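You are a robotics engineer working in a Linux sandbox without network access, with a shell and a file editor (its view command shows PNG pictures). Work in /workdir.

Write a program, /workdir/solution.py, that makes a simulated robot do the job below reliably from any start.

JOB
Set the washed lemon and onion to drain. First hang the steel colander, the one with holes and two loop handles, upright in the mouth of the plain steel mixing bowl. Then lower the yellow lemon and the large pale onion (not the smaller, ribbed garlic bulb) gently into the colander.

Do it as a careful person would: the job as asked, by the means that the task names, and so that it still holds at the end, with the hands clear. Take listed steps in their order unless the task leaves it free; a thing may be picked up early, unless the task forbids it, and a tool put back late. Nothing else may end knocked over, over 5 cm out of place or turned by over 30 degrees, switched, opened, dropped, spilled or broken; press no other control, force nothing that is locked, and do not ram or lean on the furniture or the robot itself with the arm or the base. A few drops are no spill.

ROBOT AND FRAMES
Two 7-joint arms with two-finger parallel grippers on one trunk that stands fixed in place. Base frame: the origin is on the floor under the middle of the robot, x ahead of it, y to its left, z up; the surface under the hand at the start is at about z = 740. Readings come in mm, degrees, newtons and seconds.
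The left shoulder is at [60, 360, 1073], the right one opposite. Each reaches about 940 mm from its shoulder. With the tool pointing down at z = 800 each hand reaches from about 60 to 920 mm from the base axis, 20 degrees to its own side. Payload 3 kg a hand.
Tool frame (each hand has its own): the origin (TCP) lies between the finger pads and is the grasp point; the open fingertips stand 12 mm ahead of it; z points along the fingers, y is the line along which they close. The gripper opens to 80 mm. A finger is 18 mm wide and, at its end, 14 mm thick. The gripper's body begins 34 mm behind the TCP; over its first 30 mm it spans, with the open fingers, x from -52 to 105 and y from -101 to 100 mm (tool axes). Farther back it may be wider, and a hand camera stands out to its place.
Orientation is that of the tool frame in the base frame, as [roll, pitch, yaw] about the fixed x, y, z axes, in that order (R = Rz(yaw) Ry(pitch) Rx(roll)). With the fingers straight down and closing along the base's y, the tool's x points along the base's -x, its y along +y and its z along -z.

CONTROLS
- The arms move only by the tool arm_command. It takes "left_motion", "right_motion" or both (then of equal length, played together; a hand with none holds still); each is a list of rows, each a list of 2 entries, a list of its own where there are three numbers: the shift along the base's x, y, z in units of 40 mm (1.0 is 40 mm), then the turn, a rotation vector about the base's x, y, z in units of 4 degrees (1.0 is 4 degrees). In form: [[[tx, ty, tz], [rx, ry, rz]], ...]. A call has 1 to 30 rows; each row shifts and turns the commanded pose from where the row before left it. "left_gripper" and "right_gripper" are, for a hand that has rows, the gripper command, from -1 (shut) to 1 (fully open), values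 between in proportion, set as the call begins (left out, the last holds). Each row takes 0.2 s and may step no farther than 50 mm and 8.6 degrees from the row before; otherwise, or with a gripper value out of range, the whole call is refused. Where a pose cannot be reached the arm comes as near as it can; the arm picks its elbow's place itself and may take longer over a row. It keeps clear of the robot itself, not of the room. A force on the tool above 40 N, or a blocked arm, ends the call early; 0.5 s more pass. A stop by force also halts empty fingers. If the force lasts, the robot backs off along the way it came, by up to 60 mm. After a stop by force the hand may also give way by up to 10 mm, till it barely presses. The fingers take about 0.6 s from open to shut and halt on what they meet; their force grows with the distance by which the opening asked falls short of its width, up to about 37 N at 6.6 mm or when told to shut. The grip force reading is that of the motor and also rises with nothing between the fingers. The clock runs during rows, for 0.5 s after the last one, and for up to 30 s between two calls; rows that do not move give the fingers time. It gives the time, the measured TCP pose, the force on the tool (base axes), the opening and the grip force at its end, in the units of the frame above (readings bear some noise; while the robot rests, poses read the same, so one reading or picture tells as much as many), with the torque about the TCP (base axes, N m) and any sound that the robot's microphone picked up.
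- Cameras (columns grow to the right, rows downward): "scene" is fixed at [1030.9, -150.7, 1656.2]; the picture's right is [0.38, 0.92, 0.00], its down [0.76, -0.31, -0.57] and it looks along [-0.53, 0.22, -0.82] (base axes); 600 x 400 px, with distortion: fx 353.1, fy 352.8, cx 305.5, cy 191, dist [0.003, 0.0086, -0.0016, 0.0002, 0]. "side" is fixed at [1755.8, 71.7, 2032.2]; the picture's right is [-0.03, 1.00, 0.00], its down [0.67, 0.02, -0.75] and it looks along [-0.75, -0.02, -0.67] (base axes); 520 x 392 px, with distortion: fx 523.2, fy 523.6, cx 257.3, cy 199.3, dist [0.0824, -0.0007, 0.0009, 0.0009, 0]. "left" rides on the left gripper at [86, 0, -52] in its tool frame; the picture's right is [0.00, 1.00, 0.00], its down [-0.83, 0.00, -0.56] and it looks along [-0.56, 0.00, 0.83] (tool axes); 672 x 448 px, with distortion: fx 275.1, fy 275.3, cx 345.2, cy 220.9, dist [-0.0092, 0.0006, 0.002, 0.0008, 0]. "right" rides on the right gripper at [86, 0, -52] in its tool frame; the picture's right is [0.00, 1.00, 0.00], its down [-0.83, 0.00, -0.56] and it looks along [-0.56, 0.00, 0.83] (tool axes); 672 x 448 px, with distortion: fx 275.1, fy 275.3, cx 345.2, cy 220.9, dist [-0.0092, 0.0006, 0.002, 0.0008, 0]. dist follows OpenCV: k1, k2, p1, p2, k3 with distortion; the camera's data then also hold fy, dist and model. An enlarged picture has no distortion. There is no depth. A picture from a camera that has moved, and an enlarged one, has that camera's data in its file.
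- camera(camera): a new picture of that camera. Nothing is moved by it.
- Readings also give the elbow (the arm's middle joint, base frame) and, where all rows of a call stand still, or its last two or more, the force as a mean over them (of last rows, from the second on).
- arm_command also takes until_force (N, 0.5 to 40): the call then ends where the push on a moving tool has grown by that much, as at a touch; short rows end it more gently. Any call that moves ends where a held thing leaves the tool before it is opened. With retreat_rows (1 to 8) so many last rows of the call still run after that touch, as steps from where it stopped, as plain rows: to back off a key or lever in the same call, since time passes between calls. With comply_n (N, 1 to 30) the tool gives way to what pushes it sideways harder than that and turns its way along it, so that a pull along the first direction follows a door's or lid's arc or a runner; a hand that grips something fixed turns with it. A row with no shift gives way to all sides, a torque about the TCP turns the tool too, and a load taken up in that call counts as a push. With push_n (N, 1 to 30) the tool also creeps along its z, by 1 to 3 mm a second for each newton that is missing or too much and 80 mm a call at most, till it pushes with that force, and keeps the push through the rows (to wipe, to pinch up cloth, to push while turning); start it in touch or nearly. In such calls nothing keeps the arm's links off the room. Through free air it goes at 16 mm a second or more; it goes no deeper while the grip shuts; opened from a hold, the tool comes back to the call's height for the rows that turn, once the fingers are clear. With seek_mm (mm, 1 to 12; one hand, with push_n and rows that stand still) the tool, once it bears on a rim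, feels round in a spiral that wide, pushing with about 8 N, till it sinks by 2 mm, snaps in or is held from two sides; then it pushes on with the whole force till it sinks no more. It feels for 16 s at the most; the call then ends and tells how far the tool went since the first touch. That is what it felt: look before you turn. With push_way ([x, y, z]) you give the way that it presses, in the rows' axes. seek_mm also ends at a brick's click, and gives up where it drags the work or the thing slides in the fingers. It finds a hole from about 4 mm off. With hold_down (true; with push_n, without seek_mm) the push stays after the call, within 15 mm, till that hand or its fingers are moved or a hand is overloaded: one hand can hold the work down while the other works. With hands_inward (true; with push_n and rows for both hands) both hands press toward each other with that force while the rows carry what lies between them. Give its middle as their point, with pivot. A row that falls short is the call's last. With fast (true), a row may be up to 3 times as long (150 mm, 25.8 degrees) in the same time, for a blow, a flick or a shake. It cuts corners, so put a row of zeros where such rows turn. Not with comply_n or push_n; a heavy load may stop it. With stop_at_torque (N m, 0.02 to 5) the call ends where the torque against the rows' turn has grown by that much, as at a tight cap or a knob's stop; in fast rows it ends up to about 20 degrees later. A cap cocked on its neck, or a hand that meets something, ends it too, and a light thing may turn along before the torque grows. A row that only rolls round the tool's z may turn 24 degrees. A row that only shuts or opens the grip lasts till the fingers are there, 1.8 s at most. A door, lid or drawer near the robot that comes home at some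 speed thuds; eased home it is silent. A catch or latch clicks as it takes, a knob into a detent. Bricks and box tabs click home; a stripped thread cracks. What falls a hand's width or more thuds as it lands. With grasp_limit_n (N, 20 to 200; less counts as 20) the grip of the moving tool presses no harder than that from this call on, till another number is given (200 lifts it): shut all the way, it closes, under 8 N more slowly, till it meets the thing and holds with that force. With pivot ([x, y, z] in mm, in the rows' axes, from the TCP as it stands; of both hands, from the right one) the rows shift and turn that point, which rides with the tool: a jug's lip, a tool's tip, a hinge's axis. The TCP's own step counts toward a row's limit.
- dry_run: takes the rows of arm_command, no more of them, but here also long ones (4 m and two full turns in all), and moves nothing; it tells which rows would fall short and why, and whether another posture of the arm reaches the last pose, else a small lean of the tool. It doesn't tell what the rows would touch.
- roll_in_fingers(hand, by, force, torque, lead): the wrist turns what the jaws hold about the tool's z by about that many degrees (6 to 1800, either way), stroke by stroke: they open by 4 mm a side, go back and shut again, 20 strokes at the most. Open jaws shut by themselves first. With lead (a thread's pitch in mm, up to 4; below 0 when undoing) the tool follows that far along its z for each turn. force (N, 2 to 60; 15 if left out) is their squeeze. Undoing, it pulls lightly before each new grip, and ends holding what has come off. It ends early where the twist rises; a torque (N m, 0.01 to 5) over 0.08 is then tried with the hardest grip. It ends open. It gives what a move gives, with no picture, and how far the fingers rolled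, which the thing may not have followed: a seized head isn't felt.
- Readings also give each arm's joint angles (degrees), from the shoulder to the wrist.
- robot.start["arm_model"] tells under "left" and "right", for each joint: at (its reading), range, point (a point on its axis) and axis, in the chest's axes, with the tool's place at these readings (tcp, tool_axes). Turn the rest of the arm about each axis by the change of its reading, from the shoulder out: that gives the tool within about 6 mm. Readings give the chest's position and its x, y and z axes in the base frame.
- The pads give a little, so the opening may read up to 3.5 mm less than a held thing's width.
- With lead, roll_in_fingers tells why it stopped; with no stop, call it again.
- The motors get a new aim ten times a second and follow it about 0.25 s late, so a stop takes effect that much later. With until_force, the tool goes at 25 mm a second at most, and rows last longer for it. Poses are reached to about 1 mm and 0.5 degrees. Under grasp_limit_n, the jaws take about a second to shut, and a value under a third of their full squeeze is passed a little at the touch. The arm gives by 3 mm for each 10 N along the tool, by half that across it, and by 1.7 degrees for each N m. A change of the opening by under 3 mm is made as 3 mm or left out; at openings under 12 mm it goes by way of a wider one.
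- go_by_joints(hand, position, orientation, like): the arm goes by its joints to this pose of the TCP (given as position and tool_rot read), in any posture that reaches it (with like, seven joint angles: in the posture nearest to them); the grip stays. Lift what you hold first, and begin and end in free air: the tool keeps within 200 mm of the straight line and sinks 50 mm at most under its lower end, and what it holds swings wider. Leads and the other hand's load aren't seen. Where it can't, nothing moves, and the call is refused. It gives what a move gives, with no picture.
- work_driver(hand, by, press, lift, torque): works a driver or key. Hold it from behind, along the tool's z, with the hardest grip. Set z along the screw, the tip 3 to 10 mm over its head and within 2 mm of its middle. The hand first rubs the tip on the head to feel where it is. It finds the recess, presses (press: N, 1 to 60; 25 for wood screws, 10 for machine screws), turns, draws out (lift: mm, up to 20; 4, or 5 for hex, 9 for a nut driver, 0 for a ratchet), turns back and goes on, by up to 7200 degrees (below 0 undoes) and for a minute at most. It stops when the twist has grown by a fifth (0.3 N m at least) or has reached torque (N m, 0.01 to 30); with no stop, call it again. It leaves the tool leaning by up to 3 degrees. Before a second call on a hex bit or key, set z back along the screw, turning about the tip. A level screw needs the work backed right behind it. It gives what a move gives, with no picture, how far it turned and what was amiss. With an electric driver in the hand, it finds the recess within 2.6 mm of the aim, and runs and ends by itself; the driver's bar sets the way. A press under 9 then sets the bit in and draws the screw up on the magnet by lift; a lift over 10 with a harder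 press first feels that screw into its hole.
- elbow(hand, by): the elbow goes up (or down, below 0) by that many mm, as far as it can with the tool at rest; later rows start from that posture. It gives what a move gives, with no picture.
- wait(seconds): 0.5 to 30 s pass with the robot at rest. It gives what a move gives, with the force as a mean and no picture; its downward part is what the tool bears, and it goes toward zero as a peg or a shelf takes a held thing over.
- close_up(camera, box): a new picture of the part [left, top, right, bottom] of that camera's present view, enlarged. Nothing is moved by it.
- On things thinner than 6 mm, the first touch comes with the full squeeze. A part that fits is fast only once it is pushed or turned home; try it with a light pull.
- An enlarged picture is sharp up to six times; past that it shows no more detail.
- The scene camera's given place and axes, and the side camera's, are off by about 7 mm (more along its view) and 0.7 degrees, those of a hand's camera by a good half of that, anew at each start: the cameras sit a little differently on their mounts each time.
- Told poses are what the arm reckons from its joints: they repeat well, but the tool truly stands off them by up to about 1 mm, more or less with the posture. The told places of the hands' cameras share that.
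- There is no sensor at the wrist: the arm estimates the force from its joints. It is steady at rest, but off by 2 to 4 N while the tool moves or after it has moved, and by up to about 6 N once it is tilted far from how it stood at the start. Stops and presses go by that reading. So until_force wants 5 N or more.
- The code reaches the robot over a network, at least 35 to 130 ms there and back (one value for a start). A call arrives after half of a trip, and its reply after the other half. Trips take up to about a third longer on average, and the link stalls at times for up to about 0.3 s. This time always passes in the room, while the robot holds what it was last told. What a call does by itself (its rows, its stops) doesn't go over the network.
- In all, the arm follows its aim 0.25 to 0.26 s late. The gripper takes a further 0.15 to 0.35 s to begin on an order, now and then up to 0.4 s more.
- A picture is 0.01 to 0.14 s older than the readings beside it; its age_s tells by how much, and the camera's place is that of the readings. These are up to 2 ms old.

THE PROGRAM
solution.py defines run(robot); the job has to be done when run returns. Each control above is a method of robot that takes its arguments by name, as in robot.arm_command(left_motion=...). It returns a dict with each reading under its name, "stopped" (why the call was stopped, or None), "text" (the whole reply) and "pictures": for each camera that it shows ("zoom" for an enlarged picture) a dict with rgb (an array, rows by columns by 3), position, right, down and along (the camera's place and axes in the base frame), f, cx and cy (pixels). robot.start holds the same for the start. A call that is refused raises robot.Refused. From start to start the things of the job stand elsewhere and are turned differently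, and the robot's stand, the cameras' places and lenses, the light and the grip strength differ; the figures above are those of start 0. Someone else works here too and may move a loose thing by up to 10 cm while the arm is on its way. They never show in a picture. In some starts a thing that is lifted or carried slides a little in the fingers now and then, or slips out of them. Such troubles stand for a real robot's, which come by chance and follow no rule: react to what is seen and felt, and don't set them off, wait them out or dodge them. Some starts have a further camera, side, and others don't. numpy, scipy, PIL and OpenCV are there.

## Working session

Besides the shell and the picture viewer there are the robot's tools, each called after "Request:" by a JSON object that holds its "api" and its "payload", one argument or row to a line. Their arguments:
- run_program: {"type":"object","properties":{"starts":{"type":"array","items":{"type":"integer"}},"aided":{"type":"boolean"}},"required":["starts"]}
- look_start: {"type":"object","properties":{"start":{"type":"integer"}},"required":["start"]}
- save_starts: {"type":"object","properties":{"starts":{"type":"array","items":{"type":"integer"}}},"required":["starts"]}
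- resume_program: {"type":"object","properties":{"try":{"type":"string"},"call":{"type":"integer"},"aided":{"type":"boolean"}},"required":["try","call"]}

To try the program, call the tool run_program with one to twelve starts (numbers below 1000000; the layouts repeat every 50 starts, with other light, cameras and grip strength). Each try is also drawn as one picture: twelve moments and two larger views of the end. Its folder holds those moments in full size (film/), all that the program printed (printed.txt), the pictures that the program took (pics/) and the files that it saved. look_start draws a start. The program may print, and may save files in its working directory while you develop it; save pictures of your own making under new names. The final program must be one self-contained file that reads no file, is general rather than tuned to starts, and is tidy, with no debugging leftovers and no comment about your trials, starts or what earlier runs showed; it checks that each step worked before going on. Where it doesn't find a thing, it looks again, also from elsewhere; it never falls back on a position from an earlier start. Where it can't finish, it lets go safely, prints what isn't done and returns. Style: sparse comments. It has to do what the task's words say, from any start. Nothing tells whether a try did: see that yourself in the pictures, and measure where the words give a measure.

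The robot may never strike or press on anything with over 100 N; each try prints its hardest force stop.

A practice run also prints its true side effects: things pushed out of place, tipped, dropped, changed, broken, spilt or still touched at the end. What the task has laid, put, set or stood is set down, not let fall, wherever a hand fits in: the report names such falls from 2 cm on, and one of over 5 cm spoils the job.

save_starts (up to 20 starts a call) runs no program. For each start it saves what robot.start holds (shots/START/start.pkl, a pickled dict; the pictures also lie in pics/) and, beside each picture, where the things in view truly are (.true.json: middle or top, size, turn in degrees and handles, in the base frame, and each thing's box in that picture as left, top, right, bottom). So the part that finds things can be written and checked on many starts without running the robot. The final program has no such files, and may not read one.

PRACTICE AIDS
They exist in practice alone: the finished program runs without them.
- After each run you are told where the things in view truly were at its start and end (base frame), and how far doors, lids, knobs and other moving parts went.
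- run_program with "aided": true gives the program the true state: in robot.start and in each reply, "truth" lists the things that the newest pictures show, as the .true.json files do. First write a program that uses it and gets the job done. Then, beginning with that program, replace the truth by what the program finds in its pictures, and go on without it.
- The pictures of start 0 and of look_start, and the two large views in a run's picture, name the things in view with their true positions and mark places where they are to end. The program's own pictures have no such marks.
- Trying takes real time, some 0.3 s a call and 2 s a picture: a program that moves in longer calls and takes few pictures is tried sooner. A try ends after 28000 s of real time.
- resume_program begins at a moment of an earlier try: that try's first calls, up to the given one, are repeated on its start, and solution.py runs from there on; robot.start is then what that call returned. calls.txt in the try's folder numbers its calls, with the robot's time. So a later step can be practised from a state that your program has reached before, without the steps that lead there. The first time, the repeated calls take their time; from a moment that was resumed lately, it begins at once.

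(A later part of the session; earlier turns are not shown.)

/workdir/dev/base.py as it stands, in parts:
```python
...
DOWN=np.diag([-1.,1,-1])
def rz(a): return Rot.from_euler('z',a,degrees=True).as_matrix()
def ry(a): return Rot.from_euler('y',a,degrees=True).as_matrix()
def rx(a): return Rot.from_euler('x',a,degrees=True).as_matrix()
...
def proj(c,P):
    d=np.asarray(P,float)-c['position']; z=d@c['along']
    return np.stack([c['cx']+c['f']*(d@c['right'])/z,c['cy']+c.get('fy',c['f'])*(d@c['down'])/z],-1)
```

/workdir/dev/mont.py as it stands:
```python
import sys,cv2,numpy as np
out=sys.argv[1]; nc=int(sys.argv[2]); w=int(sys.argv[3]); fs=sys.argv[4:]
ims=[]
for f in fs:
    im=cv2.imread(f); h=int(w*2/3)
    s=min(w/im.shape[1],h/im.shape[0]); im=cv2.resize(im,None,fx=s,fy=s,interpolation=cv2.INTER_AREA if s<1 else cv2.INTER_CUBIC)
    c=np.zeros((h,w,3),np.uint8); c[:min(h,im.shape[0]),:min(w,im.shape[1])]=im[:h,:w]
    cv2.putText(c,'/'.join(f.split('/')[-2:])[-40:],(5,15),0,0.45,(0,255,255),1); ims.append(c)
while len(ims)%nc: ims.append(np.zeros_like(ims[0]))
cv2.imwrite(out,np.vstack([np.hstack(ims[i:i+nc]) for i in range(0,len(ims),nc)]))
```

Request:
{"api": "run_program", "payload": {
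  "starts": [8]
}}

```text
start 8: the program ran to its end; ended at 15 s after 50 calls; force stops 0; side effects: none; picture: runs/007_start8/film.png
truly, at the start (base frame, mm): colander middle [570.0, 150.0, 796.0], turned 90.0 degrees; mixing bowl top [528.0, -342.0, 744.0], turned 80.0 degrees; lemon middle [930.0, -224.0, 768.0], turned -180.0 degrees; onion middle [759.0, -289.0, 779.0], turned -150.0 degrees; steel mixing bowl middle [528.0, -342.0, 795.0], turned 80.0 degrees; piece of mozzarella middle [773.0, 359.0, 754.0], turned 114.0 degrees; tomato middle [732.0, -474.0, 788.0]; piece of mozzarella middle [820.0, 309.0, 754.0], turned 71.0 degrees; basil leaf middle [804.0, 341.0, 752.0], turned 140.0 degrees; plain pizza base middle [840.0, 70.0, 750.0], turned 80.0 degrees; pizza pan middle [840.0, 70.0, 747.0], turned 0.0 degrees; piece of mozzarella middle [834.0, 377.0, 754.0], turned 160.0 degrees; piece of mozzarella middle [794.0, 425.0, 754.0], turned 167.0 degrees; margherita pizza middle [840.0, 375.0, 750.0], turned 40.0 degrees; basil leaf middle [864.0, 355.0, 752.0], turned 50.0 degrees; pizza pan middle [840.0, 375.0, 747.0], turned 0.0 degrees
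truly, at the end (base frame, mm): colander middle [570.0, 150.0, 796.0], turned 90.0 degrees; mixing bowl top [528.0, -342.0, 744.0], turned 80.0 degrees; lemon middle [930.0, -224.0, 768.0], turned -180.0 degrees; onion middle [759.0, -289.0, 779.0], turned -150.0 degrees; steel mixing bowl middle [528.0, -342.0, 795.0], turned 80.0 degrees; piece of mozzarella middle [773.0, 359.0, 754.0], turned 114.0 degrees; basil leaf middle [804.0, 341.0, 752.0], turned 140.0 degrees; piece of mozzarella middle [820.0, 309.0, 754.0], turned 71.0 degrees
 4 (row 4: the arm is stretched; short by 17.0 mm and 0.0 degrees; no clear posture reaches the last pose from here)
[ 930. -224.  768.] 0 30 every row is in reach
[ 930. -224.  768.] 0 35 every row is in reach
[ 930. -224.  768.] 0 40 every row is in reach
[ 930. -224.  768.] 0 45 every row is in reach
[881. -68. 780.] 180 10 right hand would fall short: row 3, 4 (row 3: the arm is stretched; short by 18.0 mm and 1.0 degrees; no clear posture reaches the last pose from here)
[881. -68. 780.] 180 15 right hand would fall short: row 4 (row 4: the arm is stretched; short by 57.0 mm and 0.0 degrees; no clear posture reaches the last pose from here)
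[881. -68. 780.] 180 20 right hand would fall short: row 4 (row 4: the arm is stretched; short by 18.0 mm and 0.0 degrees; no clear posture reaches the last pose from here)
[881. -68. 780.] 180 25 every row is in reach
[881. -68. 780.] 180 30 every row is in reach
[881. -68. 780.] 180 35 every row is in reach
[881. -68. 780.] 180 40 every row is in reach
[881. -68. 780.] 180 45 every row is in reach
[ 873. -142.  770.] 90 10 right hand would fall short: row 4 (row 4: the arm is stretched; short by 23.0 mm and 0.0 degrees; no clear posture reaches the last pose from here)
[ 873. -142.  770.] 90 15 every row is in reach
[ 873. -142.  770.] 90 20 every row is in reach
[ 873. -142.  770.] 90 25 every row is in reach
[ 873. -142.  770.] 90 30 every row is in reach
[ 873. -142.  770.] 90 35 every row is in reach
[ 873. -142.  770.] 90 40 every row is in reach
[ 873. -142.  770.] 90 45 every row is in reach
[ 873. -142.  770.] -90 10 right hand would fall short: row 4 (row 4: the arm is stretched; short by 23.0 mm and 0.0 degrees; no clear posture reaches the last pose from here)
[ 873. -142.  770.] -90 15 every row is in reach
[ 873. -142.  770.] -90 20 every row is in reach
[ 873. -142.  770.] -90 25 every row is in reach
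[ 873. -142.  770.] -90 30 every row is in reach
[ 873. -142.  770.] -90 35 every row is in reach
[ 873. -142.  770.] -90 40 every row is in reach
[ 873. -142.  770.] -90 45 every row is in reach
go [ 500.  200. 1050.] t 7.4 [500.5, 199.6, 1050.8] [180.0, 0.0, 89.9] F [0.2, 1.1, -0.6] M [0.0, 0.06, -0.15] open 80.0 0.1 None []
go [ 480. -150. 1080.] t 11.0 [479.7, -149.7, 1080.4] [-179.3, 56.1, -89.5] F [-1.5, 0.7, -0.8] M [0.16, -0.27, -0.32] open 80.0 0.1 None []
go [ 500.  200. 1050.] t 14.6 [500.6, 199.7, 1050.6] [-179.9, 0.1, -179.9] F [1.3, 2.1, -1.0] M [-0.11, 0.25, -0.03] open 80.0 0.0 None []
```

```bash
cd /workdir/runs/007_start8; cat printed.txt | cut -c1-330; python3 ../../dev/mont.py ../../view/a.png 2 672 padL.png padL2.png frontz.png sidez.png
```

```text
{'stopped': None, 'text': 'right hand would fall short: row 3, 4 (row 3: the arm is stretched; short by 31.0 mm and 1.0 degrees; no clear posture reaches the last pose from here)', 'right hand would fall short': 'row 3, 4 (row 3: the arm is stretched; short by 31.0 mm and 1.0 degrees; no clear posture reaches the last pose from 
[ 930. -224.  768.] 180 10 right hand would fall short: row 3, 4 (row 3: the arm is stretched; short by 31.0 mm and 1.0 degrees; no clear posture reaches the last pose from here)
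[ 930. -224.  768.] 180 15 right hand would fall short: row 4 (row 4: the arm is stretched; short by 88.0 mm and 0.0 degrees; no clear posture reaches the last pose from here)
[ 930. -224.  768.] 180 20 right hand would fall short: row 4 (row 4: the arm is stretched; short by 41.0 mm and 0.0 degrees; no clear posture reaches the last pose from here)
[ 930. -224.  768.] 180 25 right hand would fall short: row 4 (row 4: the arm is stretched; short by 16.0 mm and 0.0 degrees; no clear posture reaches the last pose from here)
[ 930. -224.  768.] 180 30 every row is in reach
[ 930. -224.  768.] 180 35 every row is in reach
[ 930. -224.  768.] 180 40 every row is in reach
[ 930. -224.  768.] 180 45 every row is in reach
[ 930. -224.  768.] 0 10 right hand would fall short: row 3, 4 (row 3: the arm is stretched; short by 31.0 mm and 1.0 degrees; no clear posture reaches the last pose from here)
[ 930. -224.  768.] 0 15 right hand would fall short: row 4 (row 4: the arm is stretched; short by 88.0 mm and 0.0 degrees; no clear posture reaches the last pose from here)
[ 930. -224.  768.] 0 20 right hand would fall short: row 4 (row 4: the arm is stretched; short by 42.0 mm and 0.0 degrees; no clear posture reaches the last pose from here)
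[ 930. -224.  768.] 0 25 right hand would fall short: row 4 (row 4: the arm is stretched; short by 17.0 mm and 0.0 degrees; no clear posture reaches the last pose from here)
[ 930. -224.  768.] 0 30 every row is in reach
[ 930. -224.  768.] 0 35 every row is in reach
[ 930. -224.  768.] 0 40 every row is in reach
[ 930. -224.  768.] 0 45 every row is in reach
[881. -68. 780.] 180 10 right hand would fall short: row 3, 4 (row 3: the arm is stretched; short by 18.0 mm and 1.0 degrees; no clear posture reaches the last pose from here)
[881. -68. 780.] 180 15 right hand would fall short: row 4 (row 4: the arm is stretched; short by 57.0 mm and 0.0 degrees; no clear posture reaches the last pose from here)
[881. -68. 780.] 180 20 right hand would fall short: row 4 (row 4: the arm is stretched; short by 18.0 mm and 0.0 degrees; no clear posture reaches the last pose from here)
[881. -68. 780.] 180 25 every row is in reach
[881. -68. 780.] 180 30 every row is in reach
[881. -68. 780.] 180 35 every row is in reach
[881. -68. 780.] 180 40 every row is in reach
[881. -68. 780.] 180 45 every row is in reach
[ 873. -142.  770.] 90 10 right hand would fall short: row 4 (row 4: the arm is stretched; short by 23.0 mm and 0.0 degrees; no clear posture reaches the last pose from here)
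[ 873. -142.  770.] 90 15 every row is in reach
[ 873. -142.  770.] 90 20 every row is in reach
[ 873. -142.  770.] 90 25 every row is in reach
[ 873. -142.  770.] 90 30 every row is in reach
[ 873. -142.  770.] 90 35 every row is in reach
[ 873. -142.  770.] 90 40 every row is in reach
[ 873. -142.  770.] 90 45 every row is in reach
[ 873. -142.  770.] -90 10 right hand would fall short: row 4 (row 4: the arm is stretched; short by 23.0 mm and 0.0 degrees; no clear posture reaches the last pose from here)
[ 873. -142.  770.] -90 15 every row is in reach
[ 873. -142.  770.] -90 20 every row is in reach
[ 873. -142.  770.] -90 25 every row is in reach
[ 873. -142.  770.] -90 30 every row is in reach
[ 873. -142.  770.] -90 35 every row is in reach
[ 873. -142.  770.] -90 40 every row is in reach
[ 873. -142.  770.] -90 45 every row is in reach
go [ 500.  200. 1050.] t 7.4 [500.5, 199.6, 1050.8] [180.0, 0.0, 89.9] F [0.2, 1.1, -0.6] M [0.0, 0.06, -0.15] open 80.0 0.1 None []
go [ 480. -150. 1080.] t 11.0 [479.7, -149.7, 1080.4] [-179.3, 56.1, -89.5] F [-1.5, 0.7, -0.8] M [0.16, -0.27, -0.32] open 80.0 0.1 None []
go [ 500.  200. 1050.] t 14.6 [500.6, 199.7, 1050.6] [-179.9, 0.1, -179.9] F [1.3, 2.1, -1.0] M [-0.11, 0.25, -0.03] open 80.0 0.0 None []
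```

View /workdir/view/a.png

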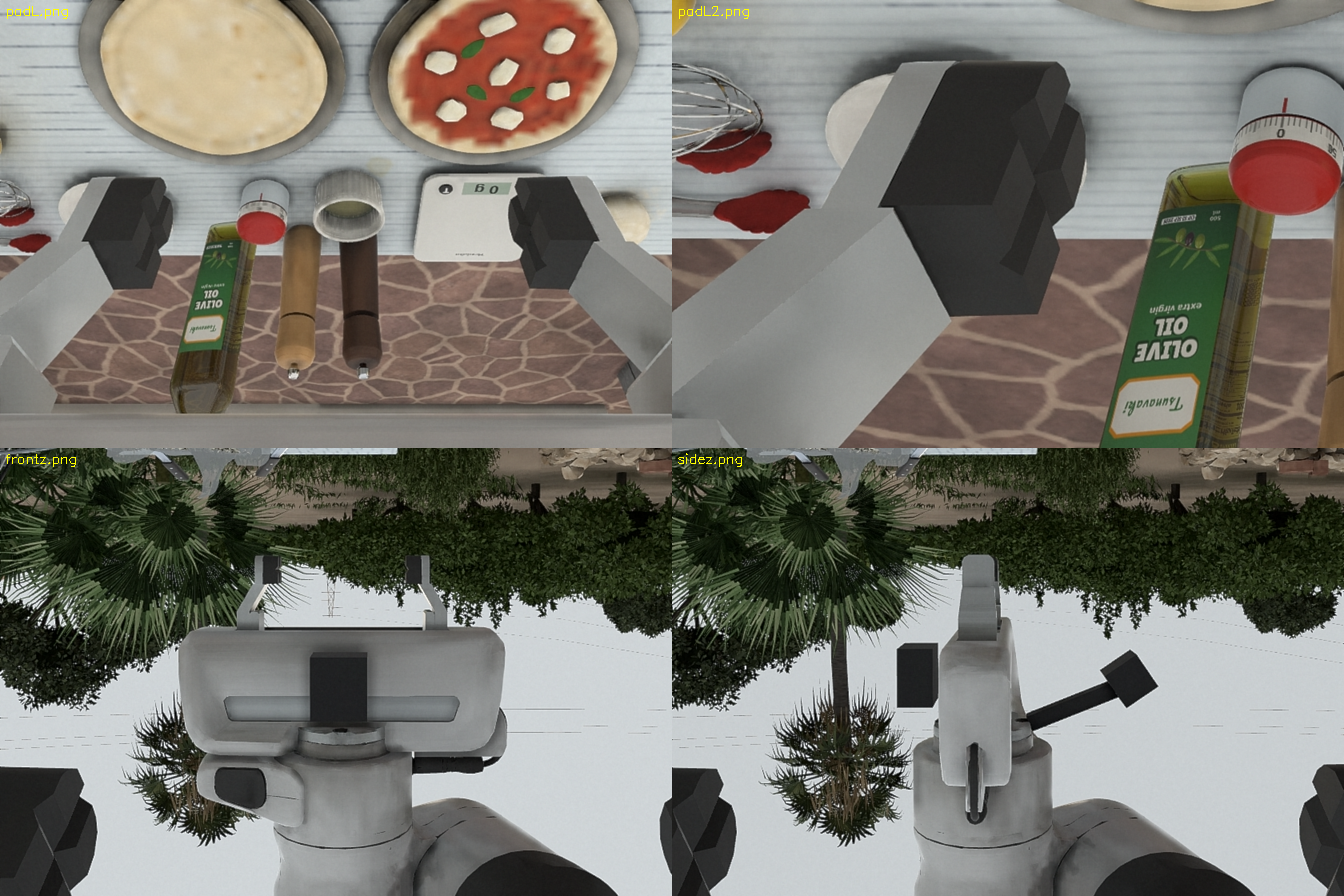

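```bash
cd /workdir; cat > dev/prof.py <<'E'
import sys; sys.path.insert(0,'dev')
from base import *
p,o=pickle.load(open('runs/006_start0/sidez.pkl','rb'))
im=cv2.resize(p['rgb'][:,:,::-1],None,fx=2,fy=2,interpolation=cv2.INTER_CUBIC)
t=[t for t in o['truth'] if t['name']=='colander'][0]; print(t)
R=ry(12); C=np.array(t['centre'])+np.array([float(a) for a in sys.argv[1:4]]); base=C-R[:,2]*56.3
a=np.radians(np.arange(0,360,1))
for r,h in [(106.5,110),(101,106),(98.5,95),(95,82),(89,67),(81,53),(73,43),(63,33),(49,23),(50,18),(57,0)]:
    P=base+np.stack([r*np.cos(a),r*np.sin(a),0*a+h],1)@R.T
    u=proj(p,P)*2+.5
    for x,y in u[::3]: cv2.circle(im,(int(x),int(y)),1,(0,0,255),-1)
cv2.imwrite('view/a.png',im[60:720,200:1100])
# mean pad picture
acc=[]
for s in range(30):
    d=pickle.load(open(f'shots/{s}/start.pkl','rb'))
    for h in('left','right'):
        c=d['pictures'][h]; Rt=Rot.from_euler('xyz',d[h+'_tool_rot'],degrees=True).as_matrix()
        acc.append(np.r_[(c['position']-d[h+'_position'])@Rt,c['along']@Rt*100,c['f'],c['cx'],c['cy'],c['dist']*100])
print(np.mean(acc,0),np.std(acc,0))
E
python3 dev/prof.py 0 0 0
```

```text
{'name': 'colander', 'centre': [455.0, 200.0, 976.0], 'size': [270.0, 213.0, 113.0], 'yaw': 90.0, 'tilt': 12, 'foot_top_z': [897.0, 1054.0], 'handles': [[466.0, 333.0, 1027.0], [466.0, 68.0, 1027.0]]}
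[ 86.5  -0.1 -51.5 -56.2   0.   82.7 275.1 345.2 220.9  -0.9   0.1   0.2   0.1   0. ] [0.8 0.8 0.3 0.1 0.1 0.  0.  0.  0.  0.  0.  0.  0.  0. ]
```

View /workdir/view/a.png

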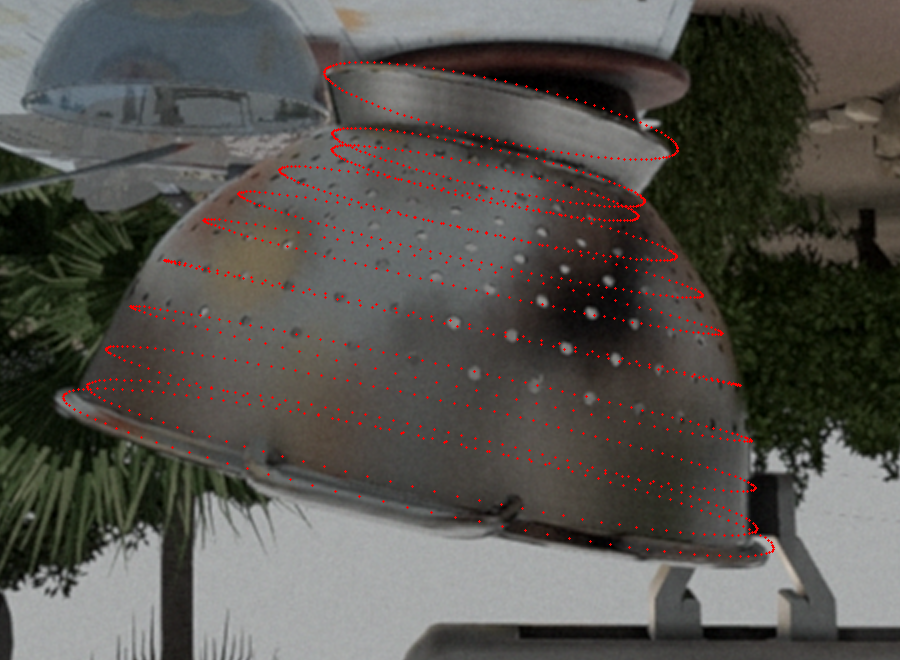

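```bash
cd /workdir; cat > dev/rel.py <<'E'
import sys; sys.path.insert(0,'dev')
from base import *
import itertools
WALL=np.array([(0,21),(46,21),(54,24),(65,33),(74.5,43),(82,53),(89,67),(94,82),(97,95),(99.5,109),(104.5,110.5)],float)
def wd(P):
    q=np.stack([np.hypot(P[...,0],P[...,1]),P[...,2]],-1)[...,None,:]
    a=WALL[:-1]; d=WALL[1:]-a
    t=np.clip(((q-a)*d).sum(-1)/(d*d).sum(-1),0,1)
    return np.linalg.norm(q-a-t[...,None]*d,axis=-1).min(-1)-2
def box(x,y,z,s=8):
    ax=[np.linspace(a,b,int(np.ceil((b-a)/s))+1) for a,b in (x,y,z)]
    g=np.stack(np.meshgrid(*ax,indexing='ij'),-1).reshape(-1,3)
    on=sum((g[:,i]==ax[i][0])|(g[:,i]==ax[i][-1]) for i in range(3))
    return g[on>=2]
def hand(w):
    P=[box((-19,19),(-95,95),(-44,-34),4),box((-20,20),(-102,102),(-111,-43),4),box((-27,27),(-50,50),(-111,-50),4),box((-52,-27),(-16,16),(-88,-48)),box((72,106),(-13,13),(-80,-46),4)]
    for s in(1,-1):
        for b in (box((-9,9),(w/2,w/2+14),(-6,12)),box((-10,10),(w/2+12,w/2+26),(-34,-22))): P.append(b*[1,s,1])
    return np.vstack(P)
for name,rad,half,d,w in (('lemon',28.5,10,0,66),('lemon',28.5,10,4,66),('onion',36,0,6,80)):
    H=hand(w); res=[]
    for e,psi,roll,pitch in itertools.product(range(15,55,5),range(0,360,15),range(0,24,4),range(-5,25,5)):
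        R=rz(psi)@rx(roll)@ry(pitch)@DOWN
        hs=np.arange(45,110,.5)
        F=np.stack([e+0*hs,0*hs,hs],1)
        cl=np.minimum(wd(F+R[:,0]*half),wd(F-R[:,0]*half))-rad
        h=hs[np.argmax(cl>0)]
        c=wd((H-[0,0,d])@R.T+[e,0,h]).min()
        if c>0: res.append((h-23-rad,c,e,psi,roll,pitch))
    res=np.array(res)
    for m in (2,4,6,8):
        r=res[res[:,1]>m]; r=r[np.argsort(r[:,0]-r[:,1]*.01)][:3]
        print(name,d,'margin',m,[tuple(np.round(x,1).tolist()) for x in r])
E
time python3 dev/rel.py
```

```text
Traceback (most recent call last):
  File "/workdir/dev/rel.py", line 32, in <module>
    r=res[res[:,1]>m]; r=r[np.argsort(r[:,0]-r[:,1]*.01)][:3]
          ~~~^^^^^
IndexError: too many indices for array: array is 1-dimensional, but 2 were indexed

real	0m8.310s
user	0m8.207s
sys	0m0.061s
```

```bash
cd /workdir; sed -i 's/range(15,55,5)/range(20,68,4)/; s/if c>0: res/if c>-1: res/; s/for m in (2,4,6,8)/for m in (0,2,4,6)/; s/range(0,24,4)/range(0,21,3)/' dev/rel.py; time python3 dev/rel.py
```

```text
lemon 0 margin 0 [(29.5, 0.7, 52.0, 15.0, 0.0, -5.0), (29.5, 0.7, 52.0, 165.0, 0.0, 5.0), (29.5, 0.7, 52.0, 345.0, 0.0, -5.0)]
lemon 0 margin 2 [(30.0, 2.3, 52.0, 0.0, 0.0, -5.0), (30.0, 2.3, 52.0, 180.0, 0.0, 5.0), (30.5, 2.3, 52.0, 165.0, 0.0, 0.0)]
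lemon 0 margin 4 [(31.0, 4.0, 52.0, 0.0, 0.0, 0.0), (31.0, 4.0, 52.0, 180.0, 0.0, 0.0), (39.0, 4.9, 56.0, 180.0, 0.0, 20.0)]
lemon 0 margin 6 [(41.0, 9.0, 56.0, 180.0, 0.0, 15.0), (42.5, 10.1, 56.0, 180.0, 0.0, 10.0), (42.5, 7.2, 56.0, 180.0, 3.0, 10.0)]
lemon 4 margin 0 [(26.5, 1.9, 52.0, 195.0, 3.0, 15.0), (27.5, 0.4, 52.0, 180.0, 0.0, 15.0), (28.0, 2.5, 52.0, 195.0, 3.0, 10.0)]
lemon 4 margin 2 [(28.0, 2.5, 52.0, 195.0, 3.0, 10.0), (29.0, 3.6, 52.0, 180.0, 0.0, 10.0), (29.5, 3.9, 52.0, 165.0, 0.0, 5.0)]
lemon 4 margin 4 [(30.0, 6.2, 52.0, 0.0, 0.0, -5.0), (30.0, 6.2, 52.0, 180.0, 0.0, 5.0), (31.0, 8.0, 52.0, 180.0, 0.0, 0.0)]
lemon 4 margin 6 [(30.0, 6.2, 52.0, 0.0, 0.0, -5.0), (30.0, 6.2, 52.0, 180.0, 0.0, 5.0), (31.0, 8.0, 52.0, 180.0, 0.0, 0.0)]
onion 6 margin 0 [(0.5, 3.1, 24.0, 255.0, 12.0, 5.0), (0.5, 2.6, 28.0, 270.0, 15.0, 5.0), (0.5, 2.5, 24.0, 270.0, 12.0, 5.0)]
onion 6 margin 2 [(0.5, 3.1, 24.0, 255.0, 12.0, 5.0), (0.5, 2.6, 28.0, 270.0, 15.0, 5.0), (0.5, 2.5, 24.0, 270.0, 12.0, 5.0)]
onion 6 margin 4 [(19.0, 5.5, 52.0, 0.0, 0.0, 0.0), (19.0, 5.5, 52.0, 180.0, 0.0, 0.0), (19.0, 4.8, 52.0, 0.0, 0.0, -5.0)]
onion 6 margin 6 [(29.5, 7.2, 56.0, 0.0, 0.0, 0.0), (29.5, 7.2, 56.0, 180.0, 0.0, 0.0), (29.5, 7.1, 56.0, 0.0, 0.0, -5.0)]
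real	0m42.630s
user	0m41.613s
sys	0m0.086s
```

```bash
cd /workdir; python3 - <<'E'
s=open('dev/rel.py').read()
s=s[:s.index("for name,rad")]
s+='''
from scipy.optimize import differential_evolution as de
for name,rad,half,d,w in (('lemon',28.5,10,0,64),('lemon',28.5,10,5,64),('onion',36,0,6,80)):
  H=hand(w)
  for m in (2,4,6):
    def ev(x):
        e,h,psi,roll,pitch=x
        R=rz(psi)@rx(roll)@ry(pitch)@DOWN
        F=np.array([e,0,h]); cl=min(wd(F+R[:,0]*half),wd(F-R[:,0]*half))-rad
        c=wd((H-[0,0,d])@R.T+F)
        return h-23-rad,cl,c.min(),H[c.argmin()]
    def f(x):
        a,cl,c,_=ev(x); return a+10*max(0,-cl)+10*max(0,m-c)
    r=de(f,[(0,50),(50,90),(225,315),(5,30),(-5,25)],seed=0,maxiter=60,popsize=12,polish=False)
    print(name,d,m,r.x,[np.round(a,1) for a in ev(r.x)])
'''
open('dev/rel2.py','w').write(s)
E
time python3 dev/rel2.py
```

```text
lemon 0 2 [ 35.2  58.9 246.8  18.8  10.3] [np.float64(7.4), np.float64(5.7), np.float64(2.1), array([ 9., 46., 12.])]
lemon 0 4 [ 33.6  61.9 253.4  17.8   9.1] [np.float64(10.4), np.float64(8.9), np.float64(4.0), array([ 9., 46., 12.])]
lemon 0 6 [ 32.1  65.  251.   16.3   7.9] [np.float64(13.5), np.float64(12.2), np.float64(6.0), array([-19. ,  83.1, -34. ])]
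lemon 5 2 [ 36.7  54.2 243.4  18.5  10.5] [np.float64(2.7), np.float64(1.0), np.float64(2.0), array([-19. ,  83.1, -34. ])]
lemon 5 4 [ 35.5  57.1 248.3  17.8   9.4] [np.float64(5.6), np.float64(4.1), np.float64(4.0), array([ -20., -102.,  -87.])]
lemon 5 6 [ 33.5  60.5 256.7  16.5   7.7] [np.float64(9.0), np.float64(7.7), np.float64(6.0), array([ -20., -102.,  -83.])]
onion 6 2 [ 28.6  59.  278.2  14.3   4.8] [np.float64(0.0), np.float64(0.0), np.float64(2.6), array([ -20., -102.,  -75.])]
onion 6 4 [ 28.3  59.  252.2  14.3   6.6] [np.float64(0.0), np.float64(0.0), np.float64(4.0), array([ -20., -102.,  -75.])]
onion 6 6 [ 26.3  62.4 257.1  12.4   4.8] [np.float64(3.4), np.float64(3.4), np.float64(6.0), array([ 9., 54., 12.])]
real	0m30.851s
user	0m30.370s
sys	0m0.092s
```

```bash
cd /workdir; mkdir -p src; cat > src/1_head.py <<'E'
"""Hang the colander in the mixing bowl, then lower the lemon and the onion into it.

Lengths are in mm and angles in degrees, in the base frame unless said otherwise.
"""
from dataclasses import dataclass
from itertools import product

import cv2
import numpy as np
from scipy.optimize import least_squares
from scipy.spatial.transform import Rotation

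TABLE = 740.0
UP = np.array([0.0, 0.0, 1.0])
DOWN = np.diag([-1.0, 1.0, -1.0])

# Rims: inner radius, outer radius, height over the foot.
RIMS = {"colander": (100.5, 106.5, 111.5), "bowl": (107.5, 113.5, 109.5)}
# Walls: (radius, height over the rim).
COLANDER_WALL = np.array([(0, -90.5), (46, -90.5), (54, -87.5), (65, -78.5), (74.5, -68.5), (82, -58.5),
                          (89, -44.5), (94, -29.5), (97, -16.5), (99.5, -2.5), (104.5, -1)])
BOWL_WALL = np.array([(80, -80), (95, -60), (104, -40), (109, -20), (114.5, 0)])
HANDLE = np.array([(104, -30), (116, -29), (127, -26), (132, -19), (132, -6),
                   (132, 6), (132, 19), (127, 26), (116, 29), (104, 30)])
WALL_SLOPE = 12.0
SEATED_RISE = 8.5
# Fruit: half length, half width, height of the middle when lying.
FRUITS = {"lemon": (39.0, 28.7, 28.5), "onion": (37.0, 36.5, 34.0)}

# The hand behind its fingers as boxes in the tool frame: x, y and z ranges.
HAND_BOXES = [((-19, 19), (-95, 95), (-44, -34)), ((-20, 20), (-102, 102), (-111, -43)),
              ((-27, 27), (-50, 50), (-111, -50)), ((-52, -27), (-16, 16), (-88, -48)),
              ((72, 106), (-13, 13), (-80, -46))]
WRIST_BOX = ((-46, 46), (-46, 46), (-260, -105))
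WRIST_REACH = 716.0


class Unfinished(Exception):
    """A step can't be done."""


def unit(v):
    return v / np.linalg.norm(v, axis=-1, keepdims=True)


def turn(axis, angle):
    return Rotation.from_euler(axis, angle, degrees=True).as_matrix()


def spin(vector):
    return Rotation.from_rotvec(vector, degrees=True).as_matrix()


def spin_of(matrix):
    return Rotation.from_matrix(matrix).as_rotvec(degrees=True)


def heading(angle):
    a = np.radians(angle)
    return np.stack([np.cos(a), np.sin(a), 0 * a], -1)


def bearing(v):
    return np.degrees(np.arctan2(v[1], v[0]))


def wrap(angle, period=360.0):
    return (angle + period / 2) % period - period / 2


def flat(v):
    return np.hypot(v[..., 0], v[..., 1])


def swing(axis):
    """The shortest rotation vector that takes the vertical to this axis."""
    about = np.cross(UP, axis)
    sine = np.linalg.norm(about)
    return about / max(sine, 1e-9) * np.degrees(np.arctan2(sine, axis[2]))


@dataclass
class Vessel:
    """The colander or the bowl, by the middle and the axis of its rim."""
    kind: str
    centre: np.ndarray
    axis: np.ndarray
    score: float = 0.0
    handles: float | None = None

    @property
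    def frame(self):
        return spin(swing(self.axis))

    @property
    def tilt(self):
        return np.linalg.norm(swing(self.axis))

    def ring(self, radius, angles, height=0.0):
        return self.centre + (radius * heading(angles) + height * UP) @ self.frame.T

    def handle_points(self, handles):
        loop = np.c_[HANDLE, np.full(len(HANDLE), -2.0)]
        return self.centre + np.vstack([loop, loop * [-1, -1, 1]]) @ (self.frame @ turn("z", handles)).T

    def surface(self):
        angles = np.arange(0, 360, 4.0)
        wall = BOWL_WALL if self.kind == "bowl" else COLANDER_WALL[4:] + (2, 1)
        points = [self.ring(radius, angles, height) for radius, height in wall]
        if self.kind == "colander":
            points.append(self.ring(134, angles) if self.handles is None else self.handle_points(self.handles))
        return np.vstack(points)


@dataclass
class Fruit:
    kind: str
    centre: np.ndarray
    direction: float = 0.0
    oblong: float = 1.0
    score: float = 0.0

    def surface(self):
        long, short, _ = FRUITS[self.kind]
        rings = [np.cos(a) * heading(np.arange(0, 360, 15.0)) + np.sin(a) * UP for a in np.radians([-30, 0, 25, 50, 75])]
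        return self.centre + np.vstack(rings) * [long + 3, short, short + 3] @ turn("z", self.direction).T
E
cat > src/3_hand.py <<'E'
class Hand:
    """One arm with its gripper and camera. A pose is (position, rotation matrix) of the TCP."""

    def __init__(self, robot, name):
        self.robot, self.name = robot, name
        self.side = 1 if name == "left" else -1
        start = robot.start
        joint = np.array(start["arm_model"][name]["point"][1])
        self.shoulder = np.array(start["chest position"]) + joint @ np.array(start["chest axes"])
        self.camera_shift = np.zeros(3)
        self.read(start)
        self.aim = self.pose

    def read(self, reply):
        self.pose = (np.array(reply[f"{self.name}_position"], float),
                     turn("xyz", reply[f"{self.name}_tool_rot"]))
        self.opening = reply[f"{self.name}_opening"]
        self.stopped = reply.get("stopped")

    def look(self):
        reply = self.robot.camera(camera=self.name)
        self.read(reply)
        return View(reply["pictures"][self.name], self)

    def split(self, pose):
        """A pose's yaw, within the wrist's range, its lean, and how far the yaw is off mid-range."""
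        lean = swing(-pose[1][:, 2])
        middle = bearing(pose[0] - self.shoulder) - 45 * self.side
        off = wrap(bearing(spin(-lean) @ -pose[1][:, 0]) - middle)
        return middle + off, lean, abs(off)

    def wrist(self, pose):
        along = pose[1][:, 2]
        flange = pose[0] - 207 * along
        back = self.shoulder - flange
        return flange + 88 * unit(back - (back @ along) * along)

    def stretch(self, pose):
        return np.linalg.norm(self.wrist(pose) - self.shoulder)

    def may_reach(self, pose):
        return self.stretch(pose) < WRIST_REACH and self.split(pose)[2] < 140

    def rows(self, poses, step, step_angle, ease):
        rows, last = [], self.aim
        for goal in poses:
            begin = last
            (yaw0, lean0, _), (yaw1, lean1, _) = self.split(begin), self.split(goal)
            size = max(np.linalg.norm(goal[0] - begin[0]) / step,
                       (abs(yaw1 - yaw0) + np.linalg.norm(lean1 - lean0)) / step_angle)
            paces = np.ones(max(1, int(np.ceil(size))))
            if ease and size > 1:
                paces = np.r_[0.4, paces, 0.4]
            for s in np.cumsum(paces) / paces.sum():
                pose = (begin[0] + s * (goal[0] - begin[0]),
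                        spin(lean0 + s * (lean1 - lean0)) @ turn("z", yaw0 + s * (yaw1 - yaw0)) @ DOWN)
                rows.append([((pose[0] - last[0]) / 40).tolist(), (spin_of(pose[1] @ last[1].T) / 4).tolist()])
                last = pose
        return rows

    def reaches(self, *poses):
        try:
            reply = self.robot.dry_run(**{f"{self.name}_motion": self.rows(poses, 400, 45, False)})
        except self.robot.Refused:
            return False
        return "fall short" not in reply["text"]

    def is_at(self, pose):
        return (np.linalg.norm(self.pose[0] - pose[0]) < 3
                and np.linalg.norm(spin_of(self.pose[1] @ pose[1].T)) < 2.5)

    def move(self, *poses, step=35.0, guard=None, opening=None):
        """Go through the poses; tells whether the last was reached without a stop."""
        options = {"until_force": guard} if guard else {}
        if opening is not None:
            options[f"{self.name}_gripper"] = min(opening, 80) / 40 - 1
        for _ in range(2):
            rows = self.rows(poses, step, 7.5, guard is None)
            for first in range(0, len(rows), 30):
                self.read(self.robot.arm_command(**{f"{self.name}_motion": rows[first:first + 30]}, **options))
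                if self.stopped:
                    self.aim = self.pose
                    return False
            if self.is_at(poses[-1]):
                self.aim = poses[-1]
                return True
            self.aim, poses = self.pose, poses[-1:]
        return False

    def grip(self, opening, **options):
        self.read(self.robot.arm_command(**{f"{self.name}_motion": [[[0, 0, 0], [0, 0, 0]]] * 5,
                                            f"{self.name}_gripper": min(opening, 80) / 40 - 1}, **options))

    def rise(self, height):
        if self.aim[0][2] < height - 1:
            self.move(at_height(self.aim, height), step=25)


def backed(pose, distance):
    return pose[0] - distance * pose[1][:, 2], pose[1]


def raised(pose, distance):
    return pose[0] + distance * UP, pose[1]


def at_height(pose, height):
    return raised(pose, max(0.0, height - pose[0][2]))


def camera_pose(target, azimuth, distance, height):
    """The pose whose camera sees target, clear of the fingers, looking along azimuth."""
    pitch = np.degrees(np.arctan2(distance, height)) + 8 - 34
    rotation = turn("z", azimuth) @ turn("y", -pitch) @ DOWN
    return target - distance * heading(azimuth) + height * UP - rotation @ [86, 0, -52], rotation
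E
cat > src/4_plan.py <<'E'
def hand_boxes(opening):
    inner = opening / 2
    fingers = [((-9, 9), (inner, inner + 14), (-6, 12)), ((-10, 10), (inner + 6, inner + 20), (-22, -6)),
               ((-10, 10), (inner + 12, inner + 26), (-34, -20))]
    mirrored = [(x, (-y[1], -y[0]), z) for x, y, z in fingers]
    return np.array(HAND_BOXES + fingers + mirrored, float)


def box_edges(boxes, spacing):
    points = []
    for box in boxes:
        ticks = [np.linspace(low, high, int(np.ceil((high - low) / spacing)) + 1) for low, high in box]
        grid = np.stack(np.meshgrid(*ticks), -1).reshape(-1, 3)
        points.append(grid[((grid == box[:, 0]) | (grid == box[:, 1])).sum(1) >= 2])
    return np.vstack(points)


def hand_gaps(hand, pose, opening, points):
    """Each point's distance from the hand on its way in along its z, and from the forearm."""
    boxes = np.vstack([hand_boxes(opening), [WRIST_BOX]])
    boxes[:, 2, 0] = -260
    local = ((points - pose[0]) @ pose[1])[:, None]
    beyond = np.maximum(boxes[..., 0] - local, local - boxes[..., 1])
    gaps = (np.linalg.norm(np.maximum(beyond, 0), axis=2) + np.minimum(beyond.max(2), 0)).min(1)
    wrist = hand.wrist(pose)
    forearm = unit(hand.shoulder + 150 * UP - wrist)
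    nearest = wrist + np.clip((points - wrist) @ forearm, 0, 300)[:, None] * forearm
    return np.minimum(gaps, np.linalg.norm(points - nearest, axis=1) - 68)


def lowest(pose, opening):
    corners = np.array([corner for box in hand_boxes(opening) for corner in product(*box)])
    return pose[0][2] + (corners @ pose[1][2]).min()


def near(points, centre, radius):
    return np.vstack([points[flat(points - centre) < radius], centre + 2000 * UP])


def pinch_pose(colander, angle, flip):
    """The fingers along the colander's wall at this angle, with the flange behind the pads."""
    local = turn("z", angle) @ turn("y", WALL_SLOPE) @ turn("z", 90 * flip) @ DOWN
    return colander.ring(98.0, np.float64(angle), -11.5), colander.frame @ local


def plan_pinches(hand, colander, solid):
    plans = []
    for angle, flip in product(range(0, 360, 10), (1, -1)):
        off_side = abs(wrap(angle - colander.handles - 90, 180))
        pose = pinch_pose(colander, angle, flip)
        if off_side > 50 or not hand.may_reach(pose) or lowest(pose, 36) < TABLE + 8:
            continue
        gap = hand_gaps(hand, pose, 36, solid).min()
        if gap > 1:
            facing = abs(wrap(angle - bearing(hand.shoulder - colander.centre)))
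            cost = (off_side / 2 + facing / 4 + hand.split(pose)[2] / 8 + max(0, 30 - gap)
                    - (pose[0][2] - colander.centre[2]))
            plans.append((cost, pose))
    return [pose for _, pose in sorted(plans, key=lambda plan: plan[0])]


def plan_grasps(hand, fruit, solid, clutter):
    """Grasps of a fruit, the best first, as (pose, opening)."""
    solid, clutter = near(solid, fruit.centre, 380)[::2], near(clutter, fruit.centre, 170)
    lemon = fruit.kind == "lemon"
    plans = []
    for yaw, pitch, roll in product(range(0, 360, 10), (-15, 0, 12, 22, 30, 38), (0, -8, 8, -15, 15, -21, 21)):
        askew = abs(wrap(yaw - fruit.direction, 180))
        if lemon and askew > 52:
            continue
        rotation = turn("z", yaw) @ turn("y", pitch) @ turn("x", roll) @ DOWN
        lean = np.degrees(np.arccos(-rotation[2, 2]))
        if lemon:
            opening, depth = min(80, 74 + askew / 5), 1.0 + lean / 15
            cost = askew ** 2 / 40 + abs(pitch) / 4 + abs(roll) / 2
        else:
            opening, depth = 80, max(ONION_DEPTH, 46 * np.cos(np.radians(lean)) - 34)
            cost = 3 * depth + abs(pitch) / 8 + abs(roll) / 2 + (fruit.oblong - 1) * askew
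        pose = (fruit.centre - depth * rotation[:, 2], rotation)
        if not hand.may_reach(pose):
            continue
        headroom = lowest(pose, opening) - TABLE
        if headroom < 2.5:
            continue
        gap = hand_gaps(hand, pose, opening, solid).min()
        if gap < 2:
            continue
        cost += max(0, 15 - gap) ** 2 / 4 + max(0, 8 - headroom) + hand.split(pose)[2] / 12
        cost += max(0, hand.stretch(pose) - WRIST_REACH + 14)
        cost += 2 * np.sqrt(np.clip(10 - hand_gaps(hand, pose, opening, clutter), 0, 20).sum())
        plans.append((cost, pose, opening))
    return [plan[1:] for plan in sorted(plans, key=lambda plan: plan[0])]


def wall_gap(points):
    """Distance from the colander's wall of points given in its own frame."""
    section = np.stack([flat(points), points[..., 2]], -1)[..., None, :] - COLANDER_WALL[:-1]
    pieces = np.diff(COLANDER_WALL, axis=0)
    along = np.clip((section * pieces).sum(-1) / (pieces ** 2).sum(-1), 0, 1)
    return np.linalg.norm(section - along[..., None] * pieces, axis=-1).min(-1) - 2


def plan_releases(hand, colander, kind, held, opening, other):
    """Poses that bring a held fruit lowest into the colander, the best first.

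    The hand is as wide as the colander. Either it leans so that one end dips in while the
    other passes over the rim, or it stays upright and sets the fruit against the wall.
    held is the fruit's middle in the tool frame; other is a fruit already inside, or None.
    """
    long, short, _ = FRUITS[kind]
    outline = box_edges(hand_boxes(opening), 5) - held
    heights = np.arange(10, -66, -1.0)
    ways = [(offset, yaw, 0, 0) for offset in (46, 50) for yaw in (0, 180)]
    ways += [(offset, sign * 252, sign * roll, pitch) for sign in (1, -1)
             for offset, roll, pitch in ((34, 17.5, 9), (31, 16, 8), (28, 14, 6), (24, 12, 5))]
    plans = []
    for offset, yaw, roll, pitch in ways:
        local = turn("z", yaw) @ turn("x", roll) @ turn("y", pitch) @ DOWN
        middles = np.outer(heights, UP) + [offset, 0, 0]
        ends = middles[:, None] + np.outer([1, -1], local[:, 0]) * (long - short)
        free = (wall_gap(ends).min(1) > short - 1) & (wall_gap(middles[:, None] + outline @ local.T).min(1) > 4)
        middle = middles[max(0, np.argmin(free) - 1)]
        for angle in range(0, 360, 15):
            frame = colander.frame @ turn("z", angle)
            place, rotation = colander.centre + frame @ middle, frame @ local
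            pose = (place - rotation @ held, rotation)
            if not hand.may_reach(pose):
                continue
            cost = middle[2] + hand.split(pose)[2] / 30 + abs(hand.split(pose)[0] - hand.split(hand.aim)[0]) / 60
            if colander.handles is not None:
                cost += abs(wrap(angle - colander.handles, 180)) / 20
            if other is not None:
                points = other.surface()
                cost += max(0, short + 10 - np.linalg.norm(points - place, axis=1).min())
                cost += 3 * max(0, 5 - hand_gaps(hand, pose, opening, points).min())
            plans.append((cost, pose))
    return [pose for _, pose in sorted(plans, key=lambda plan: plan[0])]
E
cat > dev/aided_job.py <<'E'
import pickle, json, time
np.set_printoptions(precision=1,suppress=True,linewidth=200)
ONION_DEPTH=4.0
class View:
    def __init__(s,pic,hand): s.pic=pic
class Spy:
    def __init__(s,robot):
        s.r=robot; s.start=robot.start; s.Refused=robot.Refused; s.T={}; s.log=[]; s.tag='start'; s.take(robot.start)
    def take(s,o):
        for t in o.get('truth',[]): s.T[t['name']]=t
        for c,p in o.get('pictures',{}).items():
            s.log.append(dict(tag=s.tag,cam=c,pic=p,read={k:v for k,v in o.items() if k not in('pictures','truth','text')},truth=o.get('truth')))
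    def __getattr__(s,n):
        def f(**k):
            o=getattr(s.r,n)(**k); s.take(o); s.last=o
            if n=='arm_command':
                h='left' if 'left_motion' in k else 'right'
                if o['stopped']: print('  STOP',o['clock'],h,o[h+'_position'],o['stopped'][:150])
                extra={a:b for a,b in o.items() if 'sound' in a or 'heard' in a}
                if extra: print('  SOUND',extra)
            return o
        return f
def tv(r,kind):
    t=r.T['colander' if kind=='colander' else 'steel mixing bowl']
    return Vessel(kind,np.array(t['centre'])+[0,0,55.3 if kind=='colander' else 54.5],UP.copy(),1,t['yaw'] if kind=='colander' else None)
def tf(r,kind):
    t=r.T[kind]
    return Fruit(kind,np.array(t['centre'])-[0,0,5 if kind=='onion' else 0],t['yaw'],1.0)
def run(robot):
    r=Spy(robot)
    try: job(r)
    finally: pickle.dump(r.log,open('log.pkl','wb'))
def job(r):
    L,Rh=Hand(r,'left'),Hand(r,'right')
    def see(h,tag,*names):
        r.tag=tag; h.look()
        print(tag,h.name,r.last['clock'],h.pose[0],'open',h.opening,'F',r.last[h.name+'_force'],[(n[:3],r.T[n]['centre'],r.T[n]['yaw'],r.T[n]['tilt']) for n in names])
    for h,y in((L,230),(Rh,-220)):
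        h.move(camera_pose(np.array([480,y,TABLE]),0,-20,520)); see(h,'survey')
    Rh.move(camera_pose(np.array([760,-190,TABLE]),0,130,450)); see(Rh,'survey2')
    bowl=tv(r,'bowl'); col=tv(r,'colander')
    Rh.move(camera_pose(bowl.centre+[0,0,40],100,420,320)); see(Rh,'watch')
    for k in range(5):
        col=tv(r,'colander'); bowl=tv(r,'bowl')
        g=next(p for p in plan_pinches(L,col,bowl.surface()) if L.reaches(backed(p,130),p))
        ok=True
        for d in (130,36,0):
            ok=L.move(backed(g,d),opening=36,**({'guard':6,'step':5} if d==0 else {}))
            see(L,f'colapp{d}','colander')
            if not ok or np.linalg.norm(tv(r,'colander').centre-col.centre)>3: ok=False; break
        if ok: break
        L.move(backed(g,130))
    L.grip(0); see(L,'pinched','colander')
    L.move(raised(g,25),step=8); see(L,'collift','colander')
    L.move(raised(g,135),step=20); see(L,'colup','colander')
    rel=(g[0]-col.centre)
    see(Rh,'watchup','steel mixing bowl'); bowl=tv(r,'bowl')
    want=bearing(L.shoulder-bowl.centre); a=wrap(want-bearing(rel)); a=a-np.clip(a,-45,45)
    for da in (0,-20,20,-40,40):
        Z=turn('z',a+da); put=(bowl.centre+SEATED_RISE*UP+Z@rel,Z@g[1])
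        if L.reaches(raised(put,128),put): break
    L.move(raised(put,128),step=25); see(Rh,'watchover','colander','steel mixing bowl'); see(L,'over')
    b2=tv(r,'bowl'); put=(put[0]+b2.centre-bowl.centre,put[1])
    L.move(raised(put,128)); L.move(raised(put,45),step=15); see(Rh,'watchlow','colander','steel mixing bowl')
    L.move(raised(put,8),guard=5,step=2); see(Rh,'watchtouch','colander','steel mixing bowl'); print('   touch at',L.pose[0][2]-put[0][2])
    L.grip(26); see(Rh,'watchopen','colander','steel mixing bowl')
    L.move(backed(L.aim,50),step=12); L.rise(1000); see(L,'hung','colander','steel mixing bowl'); see(Rh,'hung')
    bowl=tv(r,'bowl')
    L.move(camera_pose(bowl.centre,-100,420,350),opening=80); see(L,'hungwatch')
    Rh.move(camera_pose(bowl.centre,0,120,330)); see(Rh,'hungtop')
    other=None
    for kind in ('lemon','onion'):
      for attempt in range(5):
        col=tv(r,'colander'); bowl=tv(r,'bowl'); f=tf(r,kind)
        solid=np.vstack([col.surface(),bowl.surface()]+([tf(r,'onion').surface()] if kind=='lemon' else []))
        t=time.process_time(); plans=plan_grasps(Rh,f,solid,np.zeros((0,3))); print('plans',len(plans),time.process_time()-t)
        g,w=next(p for p in plans if Rh.reaches(at_height(backed(p[0],120),930),backed(p[0],120),p[0]))
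        print('   grasp',Rh.split(g),w,'dir',f.direction,'stretch',Rh.stretch(g))
        Rh.rise(930); Rh.move(at_height(backed(g,120),930),opening=w)
        for d in (120,55,0):
            ok=Rh.move(backed(g,d),**({'guard':6,'step':5} if d==0 else {}))
            see(Rh,f'{kind}app{d}',kind)
            if np.linalg.norm(tf(r,kind).centre-f.centre)>6: ok=None; break
        if ok is None: Rh.move(backed(g,120)); continue
        print('   depth',(f.centre-Rh.pose[0])@Rh.pose[1])
        Rh.grip(0); see(Rh,kind+'shut',kind); w=Rh.opening
        held=(tf(r,kind).centre-Rh.pose[0])@Rh.pose[1]
        ok=Rh.move(backed(g,40),step=12) and Rh.move(at_height(backed(g,40),930),step=20); see(Rh,kind+'up',kind)
        if Rh.opening<40: print('LOST'); Rh.grip(80); Rh.rise(1000); see(Rh,'lost',kind); continue
        see(L,kind+'watch','colander'); col=tv(r,'colander')
        w=min(80,w+9)
        put=next(p for p in plan_releases(Rh,col,kind,held,w,other) if Rh.reaches(at_height(p,935),p))
        Rh.move(at_height(put,935),step=25); see(L,kind+'watchover','colander',kind); see(Rh,kind+'over')
        if Rh.opening<40: print('LOST'); Rh.grip(80); Rh.rise(1000); see(Rh,'lost',kind); continue
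        Rh.move(raised(put,40),step=12)
        Rh.move(raised(put,-10),guard=5,step=2); see(Rh,kind+'touch',kind,'colander','steel mixing bowl'); print('   touch at',Rh.pose[0][2]-put[0][2])
        Rh.grip(w); see(Rh,kind+'open',kind,'colander')
        Rh.move(backed(Rh.aim,25),step=8); Rh.rise(950); see(Rh,kind+'left',kind,'colander')
        Rh.move(camera_pose(bowl.centre,0,100,300),opening=80); see(Rh,kind+'in','lemon','onion','colander','steel mixing bowl'); see(L,kind+'in')
        other=tf(r,kind)
        break
E
cat src/1_head.py src/3_hand.py src/4_plan.py dev/aided_job.py > solution.py
```

```text
(no output)
```

Request:
{"api": "run_program", "payload": {
  "starts": [1],
  "aided": true
}}

```text
start 1: the program crashed; ended at 2 s after 2 calls; force stops 0; side effects: none; picture: runs/008_start1/film.png
truly, at the start (base frame, mm): colander middle [570.0, 200.0, 796.0], turned 90.0 degrees; mixing bowl top [522.0, -141.0, 744.0], turned 0.0 degrees; lemon middle [830.0, -80.0, 768.0], turned -3.0 degrees; onion middle [803.0, -180.0, 779.0], turned 126.0 degrees; steel mixing bowl middle [522.0, -141.0, 795.0], turned 0.0 degrees; tomato middle [732.0, -424.0, 788.0]; mushroom middle [837.0, -434.0, 782.0], turned 37.0 degrees; wooden spoon middle [840.0, -326.0, 747.0], turned 0.0 degrees; tomato middle [738.0, -520.0, 788.0]; cherry tomato middle [850.0, -470.0, 776.0], turned 30.0 degrees; piece of mozzarella middle [773.0, 409.0, 754.0], turned 114.0 degrees
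truly, at the end (base frame, mm): colander middle [570.0, 200.0, 796.0], turned 90.0 degrees; mixing bowl top [522.0, -141.0, 744.0], turned 0.0 degrees; lemon middle [830.0, -80.0, 768.0], turned -3.0 degrees; onion middle [803.0, -180.0, 779.0], turned 126.0 degrees; steel mixing bowl middle [522.0, -141.0, 795.0], turned 0.0 degrees; tomato middle [732.0, -424.0, 788.0]; mushroom middle [837.0, -434.0, 782.0], turned 37.0 degrees; wooden spoon middle [840.0, -326.0, 747.0], turned 0.0 degrees; tomato middle [738.0, -520.0, 788.0]; cherry tomato middle [850.0, -470.0, 776.0], turned 30.0 degrees
Traceback (most recent call last):
  File "solution.py", line 409, in run
    try: job(r)
         ~~~^^^
  File "solution.py", line 417, in job
    h.move(camera_pose(np.array([480,y,TABLE]),0,-20,520)); see(h,'survey')
                                                            ~~~^^^^^^^^^^^^
  File "solution.py", line 414, in see
    r.tag=tag; h.look()
               ~~~~~~^^
  File "solution.py", line 148, in look
    self.read(reply)
    ~~~~~~~~~^^^^^^^
  File "solution.py", line 141, in read
    self.pose = (np.array(reply[f"{self.name}_position"], float),
                          ~~~~~^^^^^^^^^^^^^^^^^^^^^^^^^
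KeyError: 'left_position'
```

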